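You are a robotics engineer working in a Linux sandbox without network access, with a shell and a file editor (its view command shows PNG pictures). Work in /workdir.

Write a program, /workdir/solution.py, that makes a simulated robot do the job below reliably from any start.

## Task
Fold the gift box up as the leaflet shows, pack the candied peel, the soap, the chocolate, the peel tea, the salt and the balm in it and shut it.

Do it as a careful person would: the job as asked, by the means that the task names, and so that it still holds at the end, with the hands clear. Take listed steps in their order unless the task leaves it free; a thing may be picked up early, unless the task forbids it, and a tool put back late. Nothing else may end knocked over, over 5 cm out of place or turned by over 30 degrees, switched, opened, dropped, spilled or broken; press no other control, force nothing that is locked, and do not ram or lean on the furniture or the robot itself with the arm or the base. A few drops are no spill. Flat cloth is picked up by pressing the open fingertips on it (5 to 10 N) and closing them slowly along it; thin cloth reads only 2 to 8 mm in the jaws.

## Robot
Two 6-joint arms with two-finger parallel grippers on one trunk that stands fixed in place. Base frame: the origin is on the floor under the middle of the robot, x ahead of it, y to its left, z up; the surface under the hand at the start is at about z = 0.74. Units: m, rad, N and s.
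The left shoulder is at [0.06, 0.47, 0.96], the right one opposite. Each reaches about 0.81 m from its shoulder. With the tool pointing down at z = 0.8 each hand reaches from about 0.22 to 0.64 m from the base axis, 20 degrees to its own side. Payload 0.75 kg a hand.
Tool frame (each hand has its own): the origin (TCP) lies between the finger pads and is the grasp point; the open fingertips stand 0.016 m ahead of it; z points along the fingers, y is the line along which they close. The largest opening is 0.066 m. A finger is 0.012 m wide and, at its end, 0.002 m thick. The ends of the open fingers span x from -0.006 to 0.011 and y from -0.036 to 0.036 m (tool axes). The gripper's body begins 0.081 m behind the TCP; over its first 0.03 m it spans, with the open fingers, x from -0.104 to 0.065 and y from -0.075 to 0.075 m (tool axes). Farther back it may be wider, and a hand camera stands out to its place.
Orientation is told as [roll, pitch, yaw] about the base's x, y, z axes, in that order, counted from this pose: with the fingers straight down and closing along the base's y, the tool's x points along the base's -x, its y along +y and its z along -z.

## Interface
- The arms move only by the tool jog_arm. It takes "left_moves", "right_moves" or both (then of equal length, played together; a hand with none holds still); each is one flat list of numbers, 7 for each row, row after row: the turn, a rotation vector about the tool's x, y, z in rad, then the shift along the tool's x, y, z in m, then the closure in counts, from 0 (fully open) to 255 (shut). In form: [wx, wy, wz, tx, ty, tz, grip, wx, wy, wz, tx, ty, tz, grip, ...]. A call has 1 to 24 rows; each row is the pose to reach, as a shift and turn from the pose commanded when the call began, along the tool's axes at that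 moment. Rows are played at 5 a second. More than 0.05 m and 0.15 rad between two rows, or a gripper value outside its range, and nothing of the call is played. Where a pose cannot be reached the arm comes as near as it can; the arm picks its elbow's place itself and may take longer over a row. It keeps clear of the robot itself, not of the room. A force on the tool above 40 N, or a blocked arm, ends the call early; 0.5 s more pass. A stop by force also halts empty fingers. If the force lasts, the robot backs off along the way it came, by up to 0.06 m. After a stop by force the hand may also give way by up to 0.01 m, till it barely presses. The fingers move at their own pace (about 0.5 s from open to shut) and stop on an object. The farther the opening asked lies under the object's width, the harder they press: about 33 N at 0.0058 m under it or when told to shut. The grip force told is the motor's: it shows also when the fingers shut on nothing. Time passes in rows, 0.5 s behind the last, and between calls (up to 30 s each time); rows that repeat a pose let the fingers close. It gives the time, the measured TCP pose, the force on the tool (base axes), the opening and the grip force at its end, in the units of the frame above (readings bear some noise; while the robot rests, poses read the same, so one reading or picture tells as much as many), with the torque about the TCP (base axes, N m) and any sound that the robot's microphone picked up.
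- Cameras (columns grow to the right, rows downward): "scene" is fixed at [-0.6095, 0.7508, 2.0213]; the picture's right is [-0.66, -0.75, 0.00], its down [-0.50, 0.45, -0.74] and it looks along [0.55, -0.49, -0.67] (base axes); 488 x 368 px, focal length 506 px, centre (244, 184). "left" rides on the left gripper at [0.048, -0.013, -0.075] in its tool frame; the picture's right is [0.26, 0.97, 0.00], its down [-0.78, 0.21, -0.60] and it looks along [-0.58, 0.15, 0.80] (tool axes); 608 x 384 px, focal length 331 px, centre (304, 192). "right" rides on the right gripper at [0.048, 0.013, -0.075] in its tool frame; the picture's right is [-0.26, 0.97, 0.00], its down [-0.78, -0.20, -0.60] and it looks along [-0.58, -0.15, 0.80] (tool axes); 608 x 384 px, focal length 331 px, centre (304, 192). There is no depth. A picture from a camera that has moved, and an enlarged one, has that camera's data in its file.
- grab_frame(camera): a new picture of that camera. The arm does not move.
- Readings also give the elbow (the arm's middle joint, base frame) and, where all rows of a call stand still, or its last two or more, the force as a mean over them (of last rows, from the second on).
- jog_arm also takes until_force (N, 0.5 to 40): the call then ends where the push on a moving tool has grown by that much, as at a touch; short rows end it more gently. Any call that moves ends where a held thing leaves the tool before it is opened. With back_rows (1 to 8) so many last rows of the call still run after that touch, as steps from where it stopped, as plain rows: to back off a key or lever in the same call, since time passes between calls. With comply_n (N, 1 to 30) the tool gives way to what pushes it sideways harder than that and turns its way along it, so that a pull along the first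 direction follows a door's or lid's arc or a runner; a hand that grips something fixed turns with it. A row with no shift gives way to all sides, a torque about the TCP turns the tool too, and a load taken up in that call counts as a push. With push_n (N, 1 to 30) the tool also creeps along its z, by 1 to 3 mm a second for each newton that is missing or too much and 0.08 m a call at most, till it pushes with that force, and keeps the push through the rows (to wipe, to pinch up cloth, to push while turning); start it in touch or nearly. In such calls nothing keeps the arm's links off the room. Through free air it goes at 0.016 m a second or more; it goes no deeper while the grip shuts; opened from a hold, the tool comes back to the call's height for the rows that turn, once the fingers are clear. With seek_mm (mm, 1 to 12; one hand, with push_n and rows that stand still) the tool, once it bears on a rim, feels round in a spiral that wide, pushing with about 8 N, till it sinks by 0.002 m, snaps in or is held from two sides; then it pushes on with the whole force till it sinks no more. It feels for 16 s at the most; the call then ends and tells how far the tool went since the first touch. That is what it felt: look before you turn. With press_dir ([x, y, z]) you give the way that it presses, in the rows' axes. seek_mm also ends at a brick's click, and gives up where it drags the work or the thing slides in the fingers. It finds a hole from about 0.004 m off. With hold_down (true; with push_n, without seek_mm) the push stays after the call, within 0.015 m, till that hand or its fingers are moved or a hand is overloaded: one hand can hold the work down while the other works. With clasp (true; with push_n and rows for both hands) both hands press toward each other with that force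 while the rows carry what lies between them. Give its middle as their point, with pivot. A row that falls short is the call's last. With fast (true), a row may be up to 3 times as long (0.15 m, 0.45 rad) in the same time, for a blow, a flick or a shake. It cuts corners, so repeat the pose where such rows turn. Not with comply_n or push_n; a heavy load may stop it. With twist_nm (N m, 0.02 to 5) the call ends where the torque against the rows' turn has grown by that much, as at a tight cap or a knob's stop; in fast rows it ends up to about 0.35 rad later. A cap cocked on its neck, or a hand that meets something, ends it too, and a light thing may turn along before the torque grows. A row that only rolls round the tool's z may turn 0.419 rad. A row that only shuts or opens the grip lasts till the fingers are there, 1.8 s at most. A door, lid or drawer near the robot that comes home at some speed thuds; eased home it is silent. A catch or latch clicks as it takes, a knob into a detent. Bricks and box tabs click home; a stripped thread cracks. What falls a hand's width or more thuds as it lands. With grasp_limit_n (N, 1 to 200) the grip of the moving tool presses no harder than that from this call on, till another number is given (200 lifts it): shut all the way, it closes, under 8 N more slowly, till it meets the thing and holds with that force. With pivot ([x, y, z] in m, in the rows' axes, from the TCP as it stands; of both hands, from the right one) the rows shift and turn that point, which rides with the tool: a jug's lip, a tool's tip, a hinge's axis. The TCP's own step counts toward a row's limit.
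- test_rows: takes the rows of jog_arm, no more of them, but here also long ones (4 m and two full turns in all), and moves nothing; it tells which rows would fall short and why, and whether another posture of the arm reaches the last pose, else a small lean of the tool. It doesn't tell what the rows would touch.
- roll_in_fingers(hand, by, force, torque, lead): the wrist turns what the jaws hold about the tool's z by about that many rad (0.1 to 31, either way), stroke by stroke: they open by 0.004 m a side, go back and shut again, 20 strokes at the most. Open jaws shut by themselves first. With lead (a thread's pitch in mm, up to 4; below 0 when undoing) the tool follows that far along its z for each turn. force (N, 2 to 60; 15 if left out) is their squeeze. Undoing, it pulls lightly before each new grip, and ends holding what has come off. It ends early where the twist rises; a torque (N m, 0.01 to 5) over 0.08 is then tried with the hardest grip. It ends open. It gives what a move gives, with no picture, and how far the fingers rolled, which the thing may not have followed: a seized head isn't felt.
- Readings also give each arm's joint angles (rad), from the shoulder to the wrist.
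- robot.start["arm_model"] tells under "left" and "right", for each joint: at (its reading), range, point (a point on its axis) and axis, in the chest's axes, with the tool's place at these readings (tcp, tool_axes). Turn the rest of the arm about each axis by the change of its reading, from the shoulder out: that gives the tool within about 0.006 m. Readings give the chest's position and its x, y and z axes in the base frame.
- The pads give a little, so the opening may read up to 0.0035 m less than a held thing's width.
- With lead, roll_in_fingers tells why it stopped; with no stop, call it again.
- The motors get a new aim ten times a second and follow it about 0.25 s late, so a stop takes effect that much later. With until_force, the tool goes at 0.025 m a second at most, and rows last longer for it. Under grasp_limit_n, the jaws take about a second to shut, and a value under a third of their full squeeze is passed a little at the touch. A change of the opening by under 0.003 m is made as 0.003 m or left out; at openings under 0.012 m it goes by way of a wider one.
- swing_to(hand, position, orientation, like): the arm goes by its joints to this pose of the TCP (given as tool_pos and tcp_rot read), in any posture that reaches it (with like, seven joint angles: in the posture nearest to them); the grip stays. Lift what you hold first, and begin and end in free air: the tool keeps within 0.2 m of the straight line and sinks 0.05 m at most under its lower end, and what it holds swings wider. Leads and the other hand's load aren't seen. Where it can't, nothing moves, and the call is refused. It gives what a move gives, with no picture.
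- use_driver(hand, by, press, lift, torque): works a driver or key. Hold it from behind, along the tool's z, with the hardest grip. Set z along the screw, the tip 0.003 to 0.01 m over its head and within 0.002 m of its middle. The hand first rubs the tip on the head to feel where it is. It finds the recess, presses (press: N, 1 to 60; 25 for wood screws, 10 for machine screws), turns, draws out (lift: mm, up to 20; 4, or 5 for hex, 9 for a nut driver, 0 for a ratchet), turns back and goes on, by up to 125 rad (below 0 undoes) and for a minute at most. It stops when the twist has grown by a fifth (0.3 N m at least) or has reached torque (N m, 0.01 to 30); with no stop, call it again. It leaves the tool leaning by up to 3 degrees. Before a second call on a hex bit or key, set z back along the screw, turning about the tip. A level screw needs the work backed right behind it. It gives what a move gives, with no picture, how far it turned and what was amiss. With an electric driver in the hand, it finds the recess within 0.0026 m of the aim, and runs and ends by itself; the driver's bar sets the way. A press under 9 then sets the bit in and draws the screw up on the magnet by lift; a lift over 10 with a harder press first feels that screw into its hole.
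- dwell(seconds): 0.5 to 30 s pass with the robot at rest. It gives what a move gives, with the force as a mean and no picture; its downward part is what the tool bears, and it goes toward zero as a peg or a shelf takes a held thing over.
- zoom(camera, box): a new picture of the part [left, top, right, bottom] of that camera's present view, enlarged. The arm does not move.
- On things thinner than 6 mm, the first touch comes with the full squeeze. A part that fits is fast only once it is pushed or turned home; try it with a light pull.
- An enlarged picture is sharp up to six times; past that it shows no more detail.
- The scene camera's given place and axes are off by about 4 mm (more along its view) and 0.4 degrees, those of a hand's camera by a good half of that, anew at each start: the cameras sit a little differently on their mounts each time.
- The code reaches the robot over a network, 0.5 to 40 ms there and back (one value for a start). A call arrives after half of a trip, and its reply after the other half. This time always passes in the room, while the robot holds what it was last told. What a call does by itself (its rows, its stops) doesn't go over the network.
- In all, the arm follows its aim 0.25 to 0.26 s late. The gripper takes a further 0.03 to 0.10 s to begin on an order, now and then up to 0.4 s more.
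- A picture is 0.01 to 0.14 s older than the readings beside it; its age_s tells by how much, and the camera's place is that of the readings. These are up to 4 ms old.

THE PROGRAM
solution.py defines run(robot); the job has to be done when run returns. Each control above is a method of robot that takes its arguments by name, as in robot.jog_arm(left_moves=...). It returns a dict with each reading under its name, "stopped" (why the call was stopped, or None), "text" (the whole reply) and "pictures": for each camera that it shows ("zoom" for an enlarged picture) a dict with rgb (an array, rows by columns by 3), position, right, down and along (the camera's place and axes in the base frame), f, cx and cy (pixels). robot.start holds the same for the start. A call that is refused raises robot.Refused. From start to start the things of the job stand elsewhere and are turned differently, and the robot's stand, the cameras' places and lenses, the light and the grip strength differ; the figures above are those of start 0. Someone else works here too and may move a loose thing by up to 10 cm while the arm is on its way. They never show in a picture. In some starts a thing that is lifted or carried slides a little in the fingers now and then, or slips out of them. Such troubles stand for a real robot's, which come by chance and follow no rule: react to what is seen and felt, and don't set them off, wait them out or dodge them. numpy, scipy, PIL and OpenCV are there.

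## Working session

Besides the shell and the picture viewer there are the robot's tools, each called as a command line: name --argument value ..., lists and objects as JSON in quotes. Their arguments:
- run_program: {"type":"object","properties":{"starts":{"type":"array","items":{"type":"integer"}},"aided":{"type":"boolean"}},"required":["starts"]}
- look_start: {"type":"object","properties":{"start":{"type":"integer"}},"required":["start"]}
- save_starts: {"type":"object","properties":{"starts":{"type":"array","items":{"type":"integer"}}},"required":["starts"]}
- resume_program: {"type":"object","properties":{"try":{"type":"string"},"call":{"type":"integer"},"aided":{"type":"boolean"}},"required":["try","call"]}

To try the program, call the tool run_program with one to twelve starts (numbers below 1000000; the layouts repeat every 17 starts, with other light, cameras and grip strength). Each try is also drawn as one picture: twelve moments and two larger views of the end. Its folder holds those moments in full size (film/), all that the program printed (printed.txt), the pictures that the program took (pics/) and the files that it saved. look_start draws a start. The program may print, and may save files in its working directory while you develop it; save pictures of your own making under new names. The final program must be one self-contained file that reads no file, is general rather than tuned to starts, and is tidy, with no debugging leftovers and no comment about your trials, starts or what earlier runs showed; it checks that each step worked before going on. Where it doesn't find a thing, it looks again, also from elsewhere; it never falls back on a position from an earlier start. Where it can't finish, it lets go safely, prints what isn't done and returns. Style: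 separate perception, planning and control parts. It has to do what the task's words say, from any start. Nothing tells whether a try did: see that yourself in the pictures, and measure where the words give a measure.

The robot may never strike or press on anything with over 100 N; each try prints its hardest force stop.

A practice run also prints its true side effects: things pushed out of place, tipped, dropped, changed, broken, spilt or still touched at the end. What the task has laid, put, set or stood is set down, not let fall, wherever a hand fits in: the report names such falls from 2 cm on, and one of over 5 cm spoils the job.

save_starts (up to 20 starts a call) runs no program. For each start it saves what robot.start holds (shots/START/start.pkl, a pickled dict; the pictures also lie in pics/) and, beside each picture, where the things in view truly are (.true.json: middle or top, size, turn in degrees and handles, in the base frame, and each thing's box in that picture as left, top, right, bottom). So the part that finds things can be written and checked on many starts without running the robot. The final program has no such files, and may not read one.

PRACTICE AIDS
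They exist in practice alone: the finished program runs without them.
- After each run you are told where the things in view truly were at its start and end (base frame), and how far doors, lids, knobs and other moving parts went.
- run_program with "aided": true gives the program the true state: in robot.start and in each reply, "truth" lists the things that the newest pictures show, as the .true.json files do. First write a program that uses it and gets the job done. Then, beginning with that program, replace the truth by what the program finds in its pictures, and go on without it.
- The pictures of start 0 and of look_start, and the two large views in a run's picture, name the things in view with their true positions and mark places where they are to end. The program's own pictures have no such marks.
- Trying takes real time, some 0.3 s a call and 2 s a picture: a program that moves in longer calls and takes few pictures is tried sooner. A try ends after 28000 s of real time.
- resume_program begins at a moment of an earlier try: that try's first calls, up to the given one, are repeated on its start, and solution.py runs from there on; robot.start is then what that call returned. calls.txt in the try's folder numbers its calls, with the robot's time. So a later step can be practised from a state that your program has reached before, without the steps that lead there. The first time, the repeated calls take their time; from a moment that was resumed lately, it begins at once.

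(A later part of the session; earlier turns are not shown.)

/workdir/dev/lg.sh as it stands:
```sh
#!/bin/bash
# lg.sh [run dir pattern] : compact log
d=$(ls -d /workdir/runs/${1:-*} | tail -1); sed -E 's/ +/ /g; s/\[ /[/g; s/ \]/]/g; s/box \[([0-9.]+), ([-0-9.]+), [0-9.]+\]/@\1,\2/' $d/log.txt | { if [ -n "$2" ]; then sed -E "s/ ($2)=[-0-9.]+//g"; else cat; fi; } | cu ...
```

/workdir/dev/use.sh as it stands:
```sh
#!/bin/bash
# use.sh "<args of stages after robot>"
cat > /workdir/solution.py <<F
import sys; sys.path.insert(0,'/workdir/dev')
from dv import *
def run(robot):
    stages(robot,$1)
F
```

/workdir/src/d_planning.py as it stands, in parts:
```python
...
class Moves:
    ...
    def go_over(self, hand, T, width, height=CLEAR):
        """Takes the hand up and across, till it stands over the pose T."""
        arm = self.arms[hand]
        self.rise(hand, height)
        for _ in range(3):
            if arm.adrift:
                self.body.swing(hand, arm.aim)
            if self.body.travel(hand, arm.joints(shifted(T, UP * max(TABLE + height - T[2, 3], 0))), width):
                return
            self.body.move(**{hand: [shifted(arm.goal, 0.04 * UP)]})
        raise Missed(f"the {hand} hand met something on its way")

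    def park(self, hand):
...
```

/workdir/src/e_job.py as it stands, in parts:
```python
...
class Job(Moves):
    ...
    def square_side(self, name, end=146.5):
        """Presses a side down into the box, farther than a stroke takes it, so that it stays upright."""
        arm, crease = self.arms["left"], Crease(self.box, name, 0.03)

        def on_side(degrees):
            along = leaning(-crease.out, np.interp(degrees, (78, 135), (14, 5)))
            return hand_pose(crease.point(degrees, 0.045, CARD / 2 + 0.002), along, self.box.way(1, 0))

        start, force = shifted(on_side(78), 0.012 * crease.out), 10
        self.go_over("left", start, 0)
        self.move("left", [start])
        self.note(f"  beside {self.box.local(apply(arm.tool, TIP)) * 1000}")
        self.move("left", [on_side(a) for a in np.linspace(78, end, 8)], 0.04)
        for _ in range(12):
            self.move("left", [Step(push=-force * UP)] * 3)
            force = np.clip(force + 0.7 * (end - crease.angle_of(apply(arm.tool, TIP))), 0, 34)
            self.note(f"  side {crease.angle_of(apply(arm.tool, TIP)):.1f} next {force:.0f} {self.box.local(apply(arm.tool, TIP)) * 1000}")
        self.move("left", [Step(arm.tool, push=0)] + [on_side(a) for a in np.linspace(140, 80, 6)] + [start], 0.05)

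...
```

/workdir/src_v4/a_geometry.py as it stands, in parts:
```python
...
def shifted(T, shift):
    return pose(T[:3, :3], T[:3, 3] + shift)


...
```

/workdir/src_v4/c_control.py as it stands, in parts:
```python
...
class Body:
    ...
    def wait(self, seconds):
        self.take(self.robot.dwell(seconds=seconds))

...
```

resume_program --try "090_start200" --call 268 --aided true

```text
start 200: the program ran to its end; ended at 547 s after 119 calls; force stops 0; side effects: gift box front is still touched; picture: runs/092_start200/film.png
truly, at the start (base frame, m): gift box middle [0.395, 0.057, 0.741], turned -19.0 degrees; candied peel middle [0.309, -0.191, 0.749], turned -110.0 degrees; gift box inside top [0.396, 0.059, 0.743], turned -19.0 degrees; soap middle [0.437, -0.241, 0.749], turned -74.0 degrees; chocolate middle [0.509, -0.238, 0.748], turned -64.0 degrees; peel tea middle [0.384, -0.36, 0.749], turned -59.0 degrees; salt middle [0.473, -0.399, 0.749], turned -68.0 degrees; balm middle [0.543, -0.327, 0.748], turned -88.0 degrees; gift box front wall middle [0.359, -0.046, 0.741], turned to -0.0 degrees (shut 90.0, open 0.0); gift box wall top middle [0.349, -0.075, 0.741], turned to -0.0 degrees (shut 90.0, open 0.0); gift box left side middle [0.278, 0.098, 0.741], turned to 0.0 degrees (shut 90.0, open 0.0); gift box left front ear middle [0.243, -0.003, 0.741], turned to -0.0 degrees (shut 90.0, open 0.0); gift box inner wall middle [0.339, -0.104, 0.741], turned to -0.0 degrees (shut 90.0, open 0.0); gift box back wall middle [0.431, 0.16, 0.741], turned to -0.0 degrees (shut 90.0, open 0.0); gift box right side middle [0.513, 0.016, 0.741], turned to 0.0 degrees (shut 90.0, open 0.0); gift box right front ear middle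 [0.477, -0.085, 0.741], turned to -0.0 degrees (shut 90.0, open 0.0)
truly, at the end (base frame, m): gift box middle [0.366, 0.211, 0.742], turned 0.0 degrees; candied peel middle [0.309, -0.191, 0.749], turned -110.0 degrees; gift box inside top [0.366, 0.213, 0.743], turned 0.0 degrees; soap middle [0.437, -0.241, 0.749], turned -74.0 degrees; chocolate middle [0.509, -0.238, 0.748], turned -64.0 degrees; peel tea middle [0.384, -0.36, 0.749], turned -59.0 degrees; salt middle [0.473, -0.399, 0.749], turned -68.0 degrees; balm middle [0.543, -0.327, 0.748], turned -88.0 degrees; gift box front wall middle [0.367, 0.102, 0.741], turned to -0.0 degrees (shut 90.0, open 0.0); gift box wall top middle [0.367, 0.071, 0.741], turned to 0.1 degrees (shut 90.0, open 0.0); gift box inner wall middle [0.367, 0.041, 0.742], turned to -0.0 degrees (shut 90.0, open 0.0); gift box left front ear middle [0.264, 0.103, 0.769], turned to -9.2 degrees (shut 90.0, open 0.0); gift box right front ear middle [0.472, 0.106, 0.769], turned to -16.6 degrees (shut 90.0, open 0.0); gift box left side middle [0.268, 0.211, 0.769], turned to 86.7 degrees (shut 90.0, open 0.0); gift box right side middle [0.463, 0.212, 0.769], turned to 88.9 degrees (shut 90.0, open 0.0); gift box left back ear middle [0.263, 0.318, 0.769], turned to -9.3 degrees (shut 90.0, open 0.0)
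truly, parts that move: gift box front wall turns from 90 (shut) to 0 (open) degrees: -0 at the start, -0 to 0.3 on the way, -0 at the end; gift box wall top turns from 90 (shut) to 0 (open) degrees: -0 at the start, -0 to 0.1 on the way, 0.1 at the end; gift box left side turns from 90 (shut) to 0 (open) degrees: 0 at the start, 0 to 145.6 on the way, 86.7 at the end; gift box left front ear turns from 90 (shut) to 0 (open) degrees: -0 at the start, -22 to -0 on the way, -9.2 at the end; gift box inner wall turns from 90 (shut) to 0 (open) degrees: -0 at the start, -0 to -0 on the way, -0 at the end; gift box back wall turns from 90 (shut) to 0 (open) degrees: -0 at the start, -0 to 0.1 on the way, 0 at the end; gift box right side turns from 90 (shut) to 0 (open) degrees: 0 at the start, 0 to 149.9 on the way, 88.9 at the end; gift box right front ear turns from 90 (shut) to 0 (open) degrees: -0 at the start, -34.9 to 0.2 on the way, -16.6 at the end
```

```bash
cd /workdir; dev/lg.sh '092*' 'RBE|LBE|RFE|LFE|WT|IW' | cut -c1-200 | awk '/side 1/{n++; if(n%12>2&&n%12!=0) next} {print}'
```

```text
[271] A: (367.0,209.3,-0.1) RS=77 LS=79 sh=0.88 | @0.366,0.209 y0 t0 RS=76.2
[274] B: (364.1,212.3,0.4) RS=77 LS=77 sh=0.85 | @0.366,0.209 y0 t0 RS=76.2 LS=74.3
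[277] C: (365.0,209.6,-0.1) RS=77 LS=77 sh=0.94 | @0.366,0.209 y0 t0 RS=76.2 LS=74.3
CKPT fold_sides 277 @0.366,0.209 y0 t0 RS=76.2 LS=74.3
[285] beside [-122.3 30.8 41.4]: L w=0.0 sq=14 F=4 e=[-1. 0.7 -1.9] R w=0.0 sq=26 F=24 e=[-3.7 2.5 -0.6] | @0.366,0.21 y0 t0 RS=76.2 LS=74.3
[288] side 143.3 next 12 [-62.8 28.4 26.9]: L w=0.0 sq=15 F=17 e=[-1.8 -1.6 -0.8] R w=0.0 sq=26 F=23 e=[-3.5 2.7 -0.6] | @0.366,0.21 y0 t0 LS=142.1
[290] side 145.7 next 13 [-61.7 28.5 25.4]: L w=0.0 sq=14 F=16 e=[-0.8 -1.5 -2.3] R w=0.0 sq=26 F=24 e=[-3.5 2.7 -0.6] | @0.366,0.21 y0 t0 LS=144.3
[310] side 146.9 next 11 [-61. 28.6 24.8]: L w=0.0 sq=14 F=11 e=[-0.2 -1.4 -2.9] R w=0.0 sq=26 F=22 e=[-3.5 2.7 -0.6] | @0.366,0.21 y0 t0 LS=145.6
[315] left side: (366.0,208.8,0.1) RS=77 LS=88 sh=0.94 | @0.366,0.21 y0 t0 RS=76.2 LS=86.8
[318] beside [124.8 30.3 50.6]: L w=13.4 sq=0 F=11 e=[3.4 0.4 7.4] R w=0.0 sq=26 F=23 e=[-3.6 2.9 -0.6] | @0.366,0.21 y0 t0 RS=69.4 LS=86.8
[321] side 145.3 next 11 [57.5 30.9 28.6]: L w=0.0 sq=25 F=2 e=[-3.3 0.9 0.9] R w=0.0 sq=26 F=23 e=[-3.4 3. -0.6] | @0.367,0.21 y0 t0 RS=76.4
[323] side 145.8 next 11 [57.6 31. 28.1]: L w=0.0 sq=26 F=4 e=[-3.3 1. 0.5] R w=0.0 sq=26 F=22 e=[-3.4 3. -0.6] | @0.367,0.21 y0 t0 RS=76.4
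[343] side 147.0 next 0 [57.8 31.1 26.7]: L w=0.0 sq=26 F=5 e=[-3. 1. -0.9] R w=0.0 sq=25 F=22 e=[-3.4 3.1 -0.5] | @0.367,0.21 y0 t0 RS=76.4
[348] right side: (366.5,209.1,-0.1) RS=61 LS=88 sh=0.94 | @0.367,0.21 y0 t0 RS=61 LS=86.8
[351] beside [122.2 30.8 44.5]: L w=6.2 sq=0 F=4 e=[1.1 0.9 1.2] R w=0.0 sq=25 F=22 e=[-3.4 3.2 -0.5] | @0.367,0.21 y0 t0 RS=61 LS=86.8
[354] side 136.6 next 17 [60.9 30.6 35.5]: L w=5.4 sq=18 F=14 e=[-0. 0.7 7.9] R w=0.0 sq=26 F=21 e=[-3.3 3.2 -0.6] | @0.367,0.211 y0 t0 RS=136
[356] side 140.1 next 21 [58.8 30.7 33.3]: L w=5.4 sq=18 F=20 e=[-2. 0.6 5.7] R w=0.0 sq=25 F=20 e=[-3.1 3.2 -0.8] | @0.367,0.211 y0 t0 RS=139.7
[376] side 149.1 next 11 [54. 30.8 27.1]: L w=5.4 sq=17 F=10 e=[-6.7 0.7 -0.7] R w=0.0 sq=26 F=21 e=[-3. 3.3 -0.7] | @0.367,0.211 y0 t0 RS=149.4
 STOP 377 stopped in row 3 (left hand): the held thing left the tool; the commanded pose is now the 
[383] right side: (366.1,210.4,0.3) RS=90 LS=87 sh=0.95 | @0.366,0.211 y0 t0 RS=88.9 LS=86.7
```

```bash
cd /workdir && python3 - <<'E'
p='src/d_planning.py'; s=open(p).read()
s=s.replace('''0))), width):
                return
''','''0))), width):
                if width is not None and abs(arm.width - width) > 0.002:
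                    self.body.wait(2.0)
                return
''')
s=s.replace('"""Takes the hand up and across, till it stands over the pose T."""','"""Takes the hand up and across, till it stands over the pose T with that opening."""')
open(p,'w').write(s)
p='src/e_job.py'; s=open(p).read()
s=s.replace("start, force = shifted(on_side(78), 0.012 * crease.out), 10","start, force = shifted(on_side(min(crease.fold, 76)), 0.012 * crease.out), 10")
open(p,'w').write(s)
E
dev/use.sh None
```

```text
(no output)
```

run_program --starts '[200,202,203,204]' --aided true

```text
start 200: the program ran to its end; ended at 1659 s after 1021 calls; force stops 2, the hardest at 40 N; side effects: none; picture: runs/093_start200/film.png
truly, at the start (base frame, m): gift box middle [0.395, 0.057, 0.741], turned -19.0 degrees; candied peel middle [0.309, -0.191, 0.749], turned -110.0 degrees; gift box inside top [0.396, 0.059, 0.743], turned -19.0 degrees; soap middle [0.437, -0.241, 0.749], turned -74.0 degrees; chocolate middle [0.509, -0.238, 0.748], turned -64.0 degrees; peel tea middle [0.384, -0.36, 0.749], turned -59.0 degrees; salt middle [0.473, -0.399, 0.749], turned -68.0 degrees; balm middle [0.543, -0.327, 0.748], turned -88.0 degrees; gift box front wall middle [0.359, -0.046, 0.741], turned to -0.0 degrees (shut 90.0, open 0.0); gift box wall top middle [0.349, -0.075, 0.741], turned to -0.0 degrees (shut 90.0, open 0.0); gift box left side middle [0.278, 0.098, 0.741], turned to 0.0 degrees (shut 90.0, open 0.0); gift box left front ear middle [0.243, -0.003, 0.741], turned to -0.0 degrees (shut 90.0, open 0.0); gift box inner wall middle [0.339, -0.104, 0.741], turned to -0.0 degrees (shut 90.0, open 0.0); gift box back wall middle [0.431, 0.16, 0.741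], turned to -0.0 degrees (shut 90.0, open 0.0); gift box right side middle [0.513, 0.016, 0.741], turned to 0.0 degrees (shut 90.0, open 0.0); gift box right front ear middle [0.477, -0.085, 0.741], turned to -0.0 degrees (shut 90.0, open 0.0)
truly, at the end (base frame, m): gift box middle [0.357, -0.018, 0.741], turned -1.0 degrees; candied peel middle [0.416, -0.044, 0.752], turned 180.0 degrees; gift box inside top [0.357, -0.016, 0.743], turned -1.0 degrees; soap middle [0.306, -0.049, 0.752], turned -174.0 degrees; chocolate middle [0.36, 0.014, 0.751], turned 179.0 degrees; peel tea middle [0.416, 0.012, 0.752], turned -109.0 degrees; salt middle [0.301, 0.01, 0.752], turned -78.0 degrees; balm middle [0.357, -0.042, 0.751], turned -105.0 degrees; gift box wall top middle [0.356, -0.096, 0.797], turned to 80.7 degrees (shut 90.0, open 0.0); gift box front wall middle [0.356, -0.099, 0.769], turned to 89.6 degrees (shut 90.0, open 0.0); gift box inner wall middle [0.356, -0.092, 0.771], turned to 98.5 degrees (shut 90.0, open 0.0); gift box lid flap middle [0.356, -0.088, 0.769], turned to 85.8 degrees (shut 90.0, open 0.0); gift box back wall middle [0.359, 0.065, 0.769], turned to 87.8 degrees (shut 90.0, open 0.0); gift box left back ear middle [0.291, 0.062, 0.769], turned to 89.5 degrees (shut 90.0, open 0.0); gift box right back ear middle [0.426, 0.06, 0.769], turned to 89.5 degrees (shut 90.0, open 0.0); gift box lid middle [0.358, -0.011, 0.794], turned to 94.0 degrees (shut 90.0, open 0.0)
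truly, parts that move: gift box front wall turns from 90 (shut) to 0 (open) degrees: -0 at the start, -2.1 to 90.6 on the way, 89.6 at the end; gift box wall top turns from 90 (shut) to 0 (open) degrees: -0 at the start, -0.2 to 82.6 on the way, 80.7 at the end; gift box left side turns from 90 (shut) to 0 (open) degrees: 0 at the start, 0 to 149.2 on the way, 89.6 at the end; gift box left front ear turns from 90 (shut) to 0 (open) degrees: -0 at the start, -32.5 to 155.8 on the way, 89.6 at the end; gift box inner wall turns from 90 (shut) to 0 (open) degrees: -0 at the start, -0 to 135.1 on the way, 98.5 at the end; gift box back wall turns from 90 (shut) to 0 (open) degrees: -0 at the start, -1.1 to 90.5 on the way, 87.8 at the end; gift box right side turns from 90 (shut) to 0 (open) degrees: 0 at the start, 0 to 150.9 on the way, 89.8 at the end; gift box right front ear turns from 90 (shut) to 0 (open) degrees: -0 at the start, -39.5 to 154.4 on the way, 89.6 at the end

start 202: the program ran to its end; ended at 235 s after 145 calls; force stops 0; side effects: gift box is still touched; gift box left side is still touched; picture: runs/093_start202/film.png
truly, at the start (base frame, m): gift box middle [0.409, 0.053, 0.741], turned -34.0 degrees; candied peel middle [0.326, -0.24, 0.749], turned -54.0 degrees; gift box inside top [0.41, 0.054, 0.743], turned -34.0 degrees; soap middle [0.411, -0.225, 0.749], turned -84.0 degrees; chocolate middle [0.552, -0.191, 0.748], turned -80.0 degrees; peel tea middle [0.384, -0.332, 0.749], turned -71.0 degrees; salt middle [0.457, -0.362, 0.749], turned -79.0 degrees; balm middle [0.539, -0.351, 0.748], turned -91.0 degrees; gift box left front ear middle [0.246, 0.033, 0.741], turned to -0.0 degrees (shut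 90.0, open 0.0); gift box left side middle [0.306, 0.122, 0.741], turned to 0.0 degrees (shut 90.0, open 0.0); gift box front wall middle [0.347, -0.038, 0.741], turned to -0.0 degrees (shut 90.0, open 0.0); gift box wall top middle [0.33, -0.063, 0.741], turned to -0.0 degrees (shut 90.0, open 0.0); gift box inner wall middle [0.313, -0.088, 0.741], turned to -0.0 degrees (shut 90.0, open 0.0); gift box left back ear middle [0.366, 0.211, 0.741], turned to 0.0 degrees (shut 90.0, open 0.0); gift box back wall middle [0.47, 0.143, 0.741], turned to -0.0 degrees (shut 90.0, open 0.0); gift box right front ear middle [0.451, -0.106, 0.741], turned to -0.0 degrees (shut 90.0, open 0.0)
truly, at the end (base frame, m): gift box middle [0.404, 0.079, 0.741], turned -35.0 degrees; candied peel middle [0.326, -0.24, 0.749], turned -54.0 degrees; gift box inside top [0.405, 0.081, 0.743], turned -35.0 degrees; soap middle [0.411, -0.225, 0.749], turned -84.0 degrees; chocolate middle [0.552, -0.191, 0.748], turned -80.0 degrees; peel tea middle [0.384, -0.332, 0.749], turned -71.0 degrees; salt middle [0.457, -0.362, 0.749], turned -79.0 degrees; balm middle [0.539, -0.351, 0.748], turned -91.0 degrees; gift box left side middle [0.336, 0.127, 0.766], turned to 118.6 degrees (shut 90.0, open 0.0); gift box left back ear middle [0.397, 0.215, 0.766], turned to 0.0 degrees (shut 90.0, open 0.0); gift box back wall middle [0.466, 0.169, 0.742], turned to 0.0 degrees (shut 90.0, open 0.0); gift box left front ear middle [0.274, 0.038, 0.766], turned to 0.0 degrees (shut 90.0, open 0.0); gift box front wall middle [0.342, -0.011, 0.742], turned to 0.2 degrees (shut 90.0, open 0.0); gift box left lid wing middle [0.434, 0.322, 0.742], turned to 0.0 degrees (shut 90.0, open 0.0); gift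 box lid middle [0.525, 0.255, 0.742], turned to -0.0 degrees (shut 90.0, open 0.0); gift box wall top middle [0.324, -0.036, 0.742], turned to 0.0 degrees (shut 90.0, open 0.0)
truly, parts that move: gift box left front ear turns from 90 (shut) to 0 (open) degrees: -0 at the start, -0 to -0 on the way, 0 at the end; gift box left side turns from 90 (shut) to 0 (open) degrees: 0 at the start, 0 to 126.1 on the way, 118.6 at the end; gift box front wall turns from 90 (shut) to 0 (open) degrees: -0 at the start, -0 to 0.2 on the way, 0.2 at the end; gift box wall top turns from 90 (shut) to 0 (open) degrees: -0 at the start, -0 to -0 on the way, 0 at the end; gift box inner wall turns from 90 (shut) to 0 (open) degrees: -0 at the start, -0 to -0 on the way, -0 at the end; gift box left back ear turns from 90 (shut) to 0 (open) degrees: 0 at the start, 0 to 0 on the way, 0 at the end; gift box back wall turns from 90 (shut) to 0 (open) degrees: -0 at the start, -0 to 0.1 on the way, 0 at the end; gift box right front ear turns from 90 (shut) to 0 (open) degrees: -0 at the start, -0 to -0 on the way, -0 at the end
FAILED 145 the left hand cannot reach [0.4 0.1 0.8]

start 203: the program ran to its end; ended at 1298 s after 785 calls; force stops 0; side effects: none; picture: runs/093_start203/film.png
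truly, at the start (base frame, m): gift box middle [0.45, 0.056, 0.741], turned -10.0 degrees; candied peel middle [0.372, -0.277, 0.749], turned -108.0 degrees; gift box inside top [0.45, 0.058, 0.743], turned -10.0 degrees; soap middle [0.462, -0.286, 0.749], turned -101.0 degrees; chocolate middle [0.545, -0.204, 0.748], turned -91.0 degrees; peel tea middle [0.298, -0.327, 0.749], turned -92.0 degrees; salt middle [0.442, -0.394, 0.749], turned -105.0 degrees; balm middle [0.617, -0.294, 0.748], turned -106.0 degrees; gift box left front ear middle [0.309, -0.028, 0.741], turned to -0.0 degrees (shut 90.0, open 0.0); gift box left side middle [0.328, 0.077, 0.741], turned to 0.0 degrees (shut 90.0, open 0.0); gift box front wall middle [0.431, -0.052, 0.741], turned to -0.0 degrees (shut 90.0, open 0.0); gift box wall top middle [0.426, -0.082, 0.741], turned to -0.0 degrees (shut 90.0, open 0.0); gift box inner wall middle [0.42, -0.112, 0.741], turned to -0.0 degrees (shut 90.0, open 0.0); gift box left back ear middle [0.347, 0.183, 0.741], turned to 0.0 degrees (shut 90.0, open 0.0); gift box back wall middle [0.469, 0.164, 0.741], turned to -0.0 degrees (shut 90.0, open 0.0); gift box right front ear middle [0.553, -0.072, 0.741], turned to -0.0 degrees (shut 90.0, open 0.0)
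truly, at the end (base frame, m): gift box middle [0.36, -0.016, 0.741], turned 1.0 degrees; candied peel middle [0.372, -0.277, 0.749], turned -108.0 degrees; gift box inside top [0.359, -0.014, 0.743], turned 1.0 degrees; soap middle [0.462, -0.286, 0.749], turned -101.0 degrees; chocolate middle [0.545, -0.204, 0.748], turned -91.0 degrees; peel tea middle [0.298, -0.327, 0.749], turned -92.0 degrees; salt middle [0.442, -0.394, 0.749], turned -105.0 degrees; balm middle [0.617, -0.294, 0.748], turned -106.0 degrees; gift box lid flap middle [0.355, 0.193, 0.922], turned to 52.8 degrees (shut 90.0, open 0.0); gift box lid middle [0.356, 0.153, 0.84], turned to 9.6 degrees (shut 90.0, open 0.0); gift box right lid wing middle [0.448, 0.14, 0.855], turned to 89.0 degrees (shut 90.0, open 0.0); gift box left lid wing middle [0.265, 0.136, 0.855], turned to 91.5 degrees (shut 90.0, open 0.0); gift box back wall middle [0.357, 0.086, 0.76], turned to 42.8 degrees (shut 90.0, open 0.0); gift box inner wall middle [0.362, -0.111, 0.8], turned to 76.0 degrees (shut 90.0, open 0.0); gift box right back ear middle [0.425, 0.064, 0.769], turned to 90.1 degrees (shut 90.0, open 0.0); gift box left back ear middle [0.291, 0.061, 0.769], turned to 90.1 degrees (shut 90.0, open 0.0)
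truly, parts that move: gift box left front ear turns from 90 (shut) to 0 (open) degrees: -0 at the start, -40.1 to 155.5 on the way, 92.5 at the end; gift box left side turns from 90 (shut) to 0 (open) degrees: 0 at the start, 0 to 151.1 on the way, 90.4 at the end; gift box front wall turns from 90 (shut) to 0 (open) degrees: -0 at the start, -1.6 to 90.6 on the way, 48 at the end; gift box wall top turns from 90 (shut) to 0 (open) degrees: -0 at the start, -0.6 to 57.8 on the way, 32.4 at the end; gift box inner wall turns from 90 (shut) to 0 (open) degrees: -0 at the start, -0 to 131 on the way, 76 at the end; gift box left back ear turns from 90 (shut) to 0 (open) degrees: 0 at the start, -40.4 to 155.3 on the way, 90.1 at the end; gift box back wall turns from 90 (shut) to 0 (open) degrees: -0 at the start, -0.5 to 90.5 on the way, 42.8 at the end; gift box right front ear turns from 90 (shut) to 0 (open) degrees: -0 at the start, -40.9 to 153.4 on the way, 91.3 at the end
FAILED 785 the box was lost from sight

start 204: the program ran to its end; ended at 1228 s after 739 calls; force stops 0; side effects: none; picture: runs/093_start204/film.png
truly, at the start (base frame, m): gift box middle [0.389, 0.055, 0.741], turned 5.0 degrees; candied peel middle [0.307, -0.25, 0.749], turned -78.0 degrees; gift box inside top [0.389, 0.056, 0.743], turned 5.0 degrees; soap middle [0.458, -0.26, 0.749], turned -114.0 degrees; peel tea middle [0.346, -0.36, 0.749], turned -88.0 degrees; salt middle [0.421, -0.405, 0.749], turned -118.0 degrees; balm middle [0.502, -0.364, 0.748], turned -120.0 degrees; gift box left side middle [0.265, 0.044, 0.741], turned to -0.0 degrees (shut 90.0, open 0.0); gift box front wall middle [0.398, -0.054, 0.741], turned to -0.0 degrees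 (shut 90.0, open 0.0); gift box left front ear middle [0.274, -0.063, 0.741], turned to -0.0 degrees (shut 90.0, open 0.0); gift box wall top middle [0.401, -0.085, 0.741], turned to -0.0 degrees (shut 90.0, open 0.0); gift box back wall middle [0.38, 0.163, 0.741], turned to -0.0 degrees (shut 90.0, open 0.0); gift box left back ear middle [0.256, 0.151, 0.741], turned to 0.0 degrees (shut 90.0, open 0.0); gift box inner wall middle [0.403, -0.115, 0.741], turned to -0.0 degrees (shut 90.0, open 0.0); gift box right side middle [0.512, 0.065, 0.741], turned to 0.0 degrees (shut 90.0, open 0.0); gift box right front ear middle [0.521, -0.042, 0.741], turned to -0.0 degrees (shut 90.0, open 0.0)
truly, at the end (base frame, m): gift box middle [0.361, 0.036, 0.742], turned 7.0 degrees; candied peel middle [0.307, -0.25, 0.749], turned -78.0 degrees; gift box inside top [0.361, 0.038, 0.743], turned 7.0 degrees; soap middle [0.458, -0.26, 0.749], turned -114.0 degrees; chocolate middle [0.572, -0.211, 0.748], turned -71.0 degrees; peel tea middle [0.346, -0.36, 0.749], turned -88.0 degrees; salt middle [0.421, -0.405, 0.749], turned -118.0 degrees; balm middle [0.502, -0.364, 0.748], turned -120.0 degrees; gift box wall top middle [0.371, -0.041, 0.796], turned to 91.5 degrees (shut 90.0, open 0.0); gift box left front ear middle [0.304, -0.05, 0.769], turned to 89.6 degrees (shut 90.0, open 0.0); gift box front wall middle [0.372, -0.045, 0.769], turned to 89.5 degrees (shut 90.0, open 0.0); gift box inner wall middle [0.371, -0.038, 0.769], turned to 87.7 degrees (shut 90.0, open 0.0); gift box left side middle [0.265, 0.024, 0.769], turned to 89.6 degrees (shut 90.0, open 0.0); gift box right side middle [0.457, 0.049, 0.769], turned to 89.6 degrees (shut 90.0, open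 0.0); gift box lid flap middle [0.322, 0.347, 0.742], turned to 0.0 degrees (shut 90.0, open 0.0); gift box left back ear middle [0.284, 0.107, 0.769], turned to 87.5 degrees (shut 90.0, open 0.0)
truly, parts that move: gift box left side turns from 90 (shut) to 0 (open) degrees: -0 at the start, -0 to 147 on the way, 89.6 at the end; gift box front wall turns from 90 (shut) to 0 (open) degrees: -0 at the start, -3.6 to 90.5 on the way, 89.5 at the end; gift box left front ear turns from 90 (shut) to 0 (open) degrees: -0 at the start, -25.8 to 155.7 on the way, 89.6 at the end; gift box wall top turns from 90 (shut) to 0 (open) degrees: -0 at the start, -0.2 to 93.1 on the way, 91.5 at the end; gift box back wall turns from 90 (shut) to 0 (open) degrees: -0 at the start, -0.5 to 0.2 on the way, -0 at the end; gift box left back ear turns from 90 (shut) to 0 (open) degrees: 0 at the start, -26.1 to 155.1 on the way, 87.5 at the end; gift box inner wall turns from 90 (shut) to 0 (open) degrees: -0 at the start, -0 to 133.5 on the way, 87.7 at the end; gift box right side turns from 90 (shut) to 0 (open) degrees: 0 at the start, 0 to 151.7 on the way, 89.6 at the end
FAILED 739 the front wall would not lock
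```

```bash
cd /workdir; dev/lg.sh 093_start202 'RBE|LBE|RFE|LFE' | tail -12 | cut -c1-170; tail -4 runs/093_start202/track.txt; echo; dev/lg.sh 093_start203 'RBE|LBE|RS|LS' | awk '/CKPT fold_ears/,/CKPT fold_front/' | grep -v -E "level|touch|paused" | cut -c1-210
```

```text
[93] left side force 15: (398.1,90.3,-34.2) LS=18 sh=0.98 | @0.394,0.087 y-35 t0 LS=16.8
[105] touch: L w=59.9 sq=7 F=22 e=[0.3 -0. -0.1] | 
[107] held 67 back 10.3 grip 48.5: L w=51.8 sq=6 F=19 e=[-0.4 -0.1 -0.7] | 
[113] left side force 15: (399.8,90.4,-34.0) LS=39 sh=0.89 | @0.396,0.085 y-35 t0 LS=35.9
[123] touch: L w=51.1 sq=1 F=20 e=[2.7 -1.9 0.] | 
[124] rolled: L w=29.6 sq=0 F=14 e=[-0.3 0. -2.5] | 
[127] held 139 back 18.9 grip 9.3: L w=8.1 sq=0 F=22 e=[-2.8 1.2 -2.4] | 
[133] left side force 15: (408.2,84.2,-34.0) LS=75 sh=0.99 | @0.404,0.079 y-35 t0 LS=73.4
[143] touch: L w=43.7 sq=0 F=17 e=[2.4 -1.6 -0.] | 
[144] rolled: L w=33.3 sq=0 F=15 e=[1.9 -1.5 -2.2] | 
[145] MISSED the left hand cannot reach [0.4 0.1 0.8]: (408.2,84.2,-34.0) LS=75 sh=0.99 | @0.404,0.079 y-35 t0 LS=118.6
FAILED 145 the left hand cannot reach [0.4 0.1 0.8]
141 l q=[0.83, 0.56, 1.83, -0.05, 0.74, -1.38] d=[3, 2, -1, 3, 3, -5] e=[-0.9, -0.7, -0.4] F=[-5, 5, 2] push=[0, 0, 0] w=65.5 | 
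142 l q=[0.83, 0.57, 1.83, -0.05, 0.73, -1.38] d=[1, 1, -4, 1, -9, -6] e=[1.8, -2.3, -0.2] F=[-2, 1, 19] push=[0, 0, -15] w=65.1 | 
143 l q=[0.83, 0.6, 1.79, -0.05, 0.75, -1.38] d=[-1, 2, -9, -1, -1, -5] e=[2.4, -1.6, -0.0] F=[1, 1, 17] push=[0, 0, -15] w=43.7 | 
144 l q=[0.77, 1.17, 0.77, 0.07, 1.94, -1.44] d=[1, -4, 4, -2, -20, -6] e=[1.9, -1.5, -2.2] F=[1, -1, 15] push=[0, 0, -15] w=33.3 | 

CKPT fold_ears 380 @0.347,0.206 y5 t0 RFE=86.9 LFE=86.3
[401] held 45 back 3.7 grip 45.1: L w=53.7 sq=10 F=20 e=[-0.9 1.2 -0.5] | 
[407] inner wall force 21: (349.6,211.3,4.6) RFE=91 LFE=87 IW=20 sh=0.89 | @0.346,0.212 y5 t0 RFE=86.9 LFE=86.3 IW=17.8
[417] held 73 back 14.3 grip 46.7: L w=51.3 sq=6 F=20 e=[-2.1 -1.9 -0.6] | 
[423] inner wall force 21: (349.1,216.2,3.9) RFE=91 LFE=87 IW=36 sh=0.94 | @0.346,0.217 y4 t0 RFE=86.9 LFE=86.3 IW=33.9
[434] held 106 back 24.1 grip 30.6: L w=29.6 sq=0 F=25 e=[0. 2.4 -3.] | 
[440] inner wall force 21: (348.9,218.3,3.6) RFE=91 LFE=87 IW=61 sh=0.93 | @0.345,0.219 y4 t0 RFE=86.9 LFE=86.3 WT=1.4 IW=60.5
[451] front held: (358.5,24.8,6.2) RFE=91 LFE=86 IW=60 sh=0.97 | @0.358,0.026 y7 t0 RFE=86.9 LFE=86.3
[461] gripped: L w=0.0 sq=0 F=11 e=[-0.5 1.1 -0.6] R w=2.7 sq=21 F=2 e=[-2.3 -1.2 -3.2] | 
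[464] raised: L w=0.0 sq=0 F=10 e=[0.5 3.4 0.2] R w=2.0 sq=19 F=16 e=[1.9 -2.9 -2.7] | 
[470] front: (360.4,27.9,6.8) RFE=91 LFE=85 FW=36 IW=48 sh=0.98 | @0.359,0.029 y7 t0 RFE=87.7 LFE=87.8 IW=52.3
[474] ready: L w=0.0 sq=0 F=9 e=[0.3 3.6 -0.3] R w=66.0 sq=0 F=7 e=[0.3 -0.9 -0.9] | 
[475] up [360. 31.2 118.8]: L w=0.0 sq=0 F=11 e=[0.4 4.5 -0.4] R w=66.0 sq=0 F=13 e=[1.3 -0.2 0.1] | 
[477] formed [8 80]: L w=0.0 sq=0 F=11 e=[0.9 5.7 -0.3] R w=40.8 sq=2 F=5 e=[-1.7 1.7 -0.9] | 
 STOP 478 stopped in row 8 (right hand): the held thing left the tool; the commanded pose is now the
[479] formed [13 105]: L w=0.0 sq=0 F=12 e=[1.8 5.7 -0.4] R w=30.6 sq=3 F=13 e=[0. 2.5 3.6] | 
 STOP 480 stopped in row 8 (right hand): the held thing left the tool; the commanded pose is now the
[481] formed [25 120]: L w=0.0 sq=0 F=12 e=[2.1 5.9 -0.5] R w=21.8 sq=4 F=13 e=[0.5 3.5 3.6] | 
[482] formed [60 120]: L w=0.0 sq=0 F=12 e=[2.1 5.9 -0.5] R w=13.3 sq=21 F=15 e=[0.4 6. 5.5] | 
[484] squeezed: L w=0.0 sq=0 F=12 e=[2.1 6. -0.5] R w=10.9 sq=33 F=8 e=[0.7 5.2 5.2] | 
[490] seen: L w=66.0 sq=0 F=7 e=[0.3 0.2 0.6] R w=7.8 sq=33 F=9 e=[1.6 1.9 2.4] | 
 TEXT 493 left hand out of reach, approached as fa row 2 (row 2: the arm would meet the other arm; short by 0.004 m and 0.0 rad)
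[493] MISSED the left hand met something: (365.6,37.1,7.8) RFE=90 LFE=90 FW=92 WT=40 IW=128 sh=0.95 | @0.365,0.038 y8 t1 RFE=90 LFE=90 FW=90.5 WT=57.5 IW=121.7
[501] POOR FIT 0.65 (370.6,17.7,8.9) RFE=90 LFE=90 FW=123 WT=40 IW=2 BW=1 LID=1
[504] POOR FIT 0.67 (370.0,16.9,8.8) RFE=90 LFE=89 FW=113 WT=40 IW=128 BW=1 LID=1
[504] front: (370.0,16.9,8.8) RFE=90 LFE=89 FW=113 WT=40 IW=128 BW=1 LID=1 sh=0.67 | @0.366,0.043 y9 t0 RFE=88.6 LFE=89.1 FW=52.2 WT=32.1 IW=76.1
CKPT fold_front 505 @0.366,0.043 y9 t0 RFE=88.6 LFE=89.1 FW=52.2 WT=32.1 IW=76.1
```

```bash
cd /workdir && dev/lg.sh 093_start204 'RBE|LBE|RS|LS' | awk '/CKPT fold_ears/,/CKPT fold_front/' | grep -v -E "level|touch|paused" | cut -c1-200 | head -64
```

```text
CKPT fold_ears 448 @0.369,0.215 y1 t0 RFE=87.3 LFE=86.4
[466] held 45 back 3.5 grip 44.9: L w=50.2 sq=12 F=21 e=[-1.3 -0.8 -0.7] | 
[472] inner wall force 21: (365.6,215.6,-0.1) RFE=90 LFE=87 IW=20 sh=0.93 | @0.369,0.22 y0 t0 RFE=87.3 LFE=86.4 IW=18.4
[481] held 74 back 14.7 grip 46.7: L w=50.5 sq=7 F=20 e=[-1.6 -3.4 -0.3] | 
[487] inner wall force 21: (365.4,218.8,-0.6) RFE=91 LFE=87 IW=37 sh=0.95 | @0.368,0.223 y0 t0 RFE=87.2 LFE=86.4 IW=35.4
[498] held 106 back 22.9 grip 29.7: L w=26.9 sq=0 F=25 e=[0.3 3.4 -2.8] | 
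[504] inner wall force 21: (365.6,219.5,-0.8) RFE=91 LFE=87 IW=62 sh=0.95 | @0.368,0.224 y0 t0 RFE=87.2 LFE=86.4 WT=1.2 IW=61.9
[518] front held: (353.1,20.5,2.2) RFE=91 LFE=87 IW=62 sh=1.00 | @0.358,0.025 y3 t0 RFE=87.2 LFE=86.4
[524] gripped: L w=0.0 sq=6 F=22 e=[0.3 -0.3 0.] R w=2.0 sq=21 F=2 e=[1.8 0.8 -1.1] | 
[530] raised: L w=0.0 sq=5 F=21 e=[-0. -0.6 -0.] R w=2.0 sq=21 F=8 e=[6.5 -5.3 -4.] | 
[536] front: (353.4,20.1,1.9) RFE=91 LFE=86 FW=37 IW=56 sh=0.99 | @0.358,0.025 y2 t0 RFE=87.8 LFE=87.4 IW=53.8
[542] ready: L w=0.0 sq=5 F=20 e=[0.2 -0.8 0.] R w=66.0 sq=0 F=8 e=[0.2 0.1 0.4] | 
[543] up [353.3 23.2 32.7]: L w=0.0 sq=6 F=23 e=[0.8 -0.2 -0.1] R w=66.0 sq=0 F=20 e=[1. -0.9 3.5] | 
[545] formed [8 80]: L w=0.0 sq=5 F=22 e=[1.9 0.7 -0.2] R w=42.2 sq=2 F=7 e=[-1.1 1.4 -0.9] | 
 STOP 546 stopped in row 8 (right hand): the held thing left the tool; the commanded pose is now the
 STOP 547 stopped in row 1 (right hand): the held thing left the tool; the commanded pose is now the
[548] formed [13 105]: L w=0.0 sq=6 F=18 e=[2.4 -0.3 0.] R w=31.9 sq=3 F=11 e=[-0.9 2.1 1.] | 
 STOP 549 stopped in row 8 (right hand): the held thing left the tool; the commanded pose is now the
[550] formed [25 120]: L w=0.0 sq=6 F=18 e=[2.6 -0.5 -0.] R w=19.0 sq=14 F=14 e=[-1.4 3.6 0.8] | 
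[551] formed [60 120]: L w=0.0 sq=5 F=19 e=[2.7 -0.3 -0.2] R w=15.5 sq=14 F=16 e=[-2.6 8.2 3.1] | 
[553] squeezed: L w=0.0 sq=5 F=19 e=[2.7 -0.3 -0.2] R w=15.4 sq=14 F=17 e=[-2.5 8.2 3.] | 
[559] seen: L w=65.6 sq=0 F=7 e=[-0.1 -1.3 1.2] R w=15.0 sq=13 F=14 e=[-0.1 0.5 0.1] | 
[567] squeeze 30 push 15: L w=0.0 sq=9 F=22 e=[1.8 0.1 2.8] R w=9.8 sq=20 F=14 e=[0.5 -0.7 -0.1] | 
[569] squeeze 14 push 24: L w=0.0 sq=9 F=27 e=[1.8 0.7 1.8] R w=8.6 sq=12 F=14 e=[0.6 -0.7 0.] | 
 SOUND 571 click, click
[571] squeeze 8 push 29: L w=0.0 sq=10 F=31 e=[1.5 1.8 -0.2] R w=9.4 sq=8 F=15 e=[0.6 -0.4 -0.5] | 
[573] squeeze 5 push 32: L w=0.0 sq=9 F=33 e=[1.4 2.3 -1.4] R w=9.6 sq=4 F=14 e=[0.4 -0.5 -0.8] | 
 TEXT 575 left hand out of reach, approached as fa row 4 (row 4: the arm would meet the other arm; short by 0.021 m and 0.0 rad)
[575] MISSED the left hand met something: (356.8,25.2,3.8) RFE=90 LFE=90 FW=91 WT=40 IW=128 sh=0.85 | @0.359,0.034 y4 t0 RFE=89.6 LFE=89.6 FW=89.6 WT=91.6 IW=88.9
 TEXT 576 left hand out of reach, approached as fa row 5 (row 5: the arm would meet the other arm; short by 0.014 m and 0.0 rad)
[583] front: (354.1,28.7,3.9) RFE=90 LFE=89 FW=73 WT=38 IW=65 sh=0.95 | @0.359,0.034 y4 t0 LFE=89.6 FW=89.5 WT=89.9 IW=89.3
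[594] front held: (357.5,26.5,4.2) RFE=90 LFE=89 FW=76 WT=38 IW=65 sh=0.89 | @0.361,0.031 y4 t0 FW=89.5 WT=89.9 IW=89.3
[598] ready: L w=0.0 sq=8 F=16 e=[-0.1 0. 0.1] R w=66.0 sq=0 F=8 e=[-0.2 -0.4 -0.5] | 
[599] up [357.3 29.1 72.9]: L w=0.0 sq=8 F=15 e=[0.1 0.5 0.1] R w=66.0 sq=0 F=14 e=[0.3 -1. -0.9] | 
[601] formed [8 80]: L w=0.0 sq=9 F=17 e=[0.4 1.5 0.] R w=43.4 sq=2 F=8 e=[-4.8 1.1 -6.6] | 
[602] formed [13 105]: L w=0.0 sq=9 F=16 e=[0.5 1.5 0.] R w=32.6 sq=2 F=16 e=[-3.7 1.4 -3.2] | 
[603] formed [25 120]: L w=0.0 sq=8 F=17 e=[0.6 1.7 0.] R w=22.0 sq=2 F=16 e=[-3.2 1.4 -3.5] | 
[604] formed [60 120]: L w=0.0 sq=9 F=16 e=[1. 2.4 -0.1] R w=9.4 sq=11 F=6 e=[-1.1 3. 0.4] | 
[606] squeezed: L w=0.0 sq=9 F=18 e=[0.9 2.4 -0.1] R w=8.9 sq=21 F=20 e=[-1.1 2.9 0.4] | 
[611] seen: L w=66.0 sq=0 F=8 e=[1. 0. 2.7] R w=8.8 sq=21 F=16 e=[-0.2 0.9 0.6] | 
[618] squeeze 30 push 15: L w=0.0 sq=11 F=18 e=[-1.1 -1.1 -0.3] R w=8.8 sq=21 F=17 e=[-0.7 1.7 -0.2] | 
[620] squeeze 14 push 24: L w=0.0 sq=11 F=26 e=[-1.2 -1. -0.3] R w=9.0 sq=13 F=17 e=[-0.7 1.8 -0.2] | 
[622] squeeze 8 push 29: L w=0.0 sq=11 F=30 e=[-1.3 -0.9 -0.3] R w=9.2 sq=8 F=4 e=[-0.6 2.1 -0.3] | 
[624] squeeze 5 push 32: L w=0.0 sq=11 F=32 e=[-1.4 -0.9 -0.3] R w=9.5 sq=5 F=17 e=[-0.7 2. -0.3] | 
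[626] squeeze 30 push 15: L w=0.0 sq=11 F=18 e=[-1.1 -0.7 -0.4] R w=8.8 sq=21 F=4 e=[-0.5 2.3 -0.3] | 
[628] squeeze 14 push 24: L w=0.0 sq=11 F=27 e=[-1.2 -0.8 -0.4] R w=9.0 sq=12 F=7 e=[-0.7 2.2 -0.3] | 
[630] squeeze 8 push 29: L w=0.0 sq=11 F=34 e=[-1.1 -0.8 -0.5] R w=9.2 sq=9 F=7 e=[-0.5 2.5 -0.3] | 
[632] squeeze 5 push 32: L w=0.0 sq=10 F=35 e=[-1.2 -0.7 -0.4] R w=9.5 sq=5 F=8 e=[-0.5 2.4 -0.4] | 
[634] squeeze 30 push 15: L w=0.0 sq=11 F=19 e=[-1. -0.7 -0.6] R w=8.8 sq=20 F=8 e=[-0.6 2.4 -0.3] | 
[636] squeeze 14 push 24: L w=0.0 sq=11 F=30 e=[-1.1 -0.7 -0.6] R w=9.0 sq=13 F=6 e=[-0.6 2.4 -0.4] | 
[638] squeeze 8 push 29: L w=0.0 sq=11 F=34 e=[-1.2 -0.7 -0.5] R w=9.2 sq=8 F=8 e=[-0.6 2.4 -0.4] | 
[640] squeeze 5 push 32: L w=0.0 sq=11 F=34 e=[-1.2 -0.8 -0.5] R w=9.5 sq=5 F=7 e=[-0.6 2.5 -0.4] | 
[642] squeeze 30 push 15: L w=0.0 sq=11 F=19 e=[-1. -0.7 -0.6] R w=8.8 sq=21 F=6 e=[-0.6 2.5 -0.4] | 
[644] squeeze 14 push 24: L w=0.0 sq=10 F=27 e=[-1.1 -0.7 -0.5] R w=9.0 sq=14 F=7 e=[-0.6 2.5 -0.4] | 
[646] squeeze 8 push 29: L w=0.0 sq=10 F=32 e=[-1.3 -0.7 -0.5] R w=9.2 sq=9 F=7 e=[-0.6 2.5 -0.4] | 
[648] squeeze 5 push 32: L w=0.0 sq=11 F=33 e=[-1.3 -0.7 -0.4] R w=9.4 sq=4 F=7 e=[-0.6 2.5 -0.4] | 
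 TEXT 651 left hand out of reach, approached as fa row 1 (row 1: the arm would meet the other arm; short by 0.029 m and 0.087 rad)
[660] front: (357.5,32.1,5.1) RFE=90 LFE=86 FW=74 WT=30 IW=73 sh=0.96 | @0.363,0.037 y6 t0 LFE=89.6 FW=89.5 WT=89.6 IW=89.7
[673] front held: (355.5,25.2,5.6) RFE=90 LFE=85 FW=78 WT=30 IW=73 sh=0.90 | @0.359,0.03 y6 t0 FW=89.5 WT=89.6 IW=89.7
[677] ready: L w=0.0 sq=11 F=11 e=[-0.6 0.5 -0.] R w=66.0 sq=0 F=9 e=[0.1 0.3 -0.8] | 
[678] up [355.1 29.2 96.9]: L w=0.0 sq=11 F=10 e=[-0.5 1.8 -0.1] R w=66.0 sq=0 F=13 e=[0.2 0.3 -0.6] | 
[680] formed [8 80]: L w=0.0 sq=11 F=13 e=[-0.2 3.3 -0.2] R w=42.7 sq=1 F=8 e=[-4.8 1.6 -6.2] | 
[681] formed [13 105]: L w=0.0 sq=11 F=13 e=[-0.2 3.3 -0.2] R w=32.3 sq=2 F=12 e=[-4. 2.3 -3.8] | 
[682] formed [25 120]: L w=0.0 sq=11 F=13 e=[-0.1 3.5 -0.2] R w=22.1 sq=2 F=15 e=[-3.5 2.5 -3.2] | 
```

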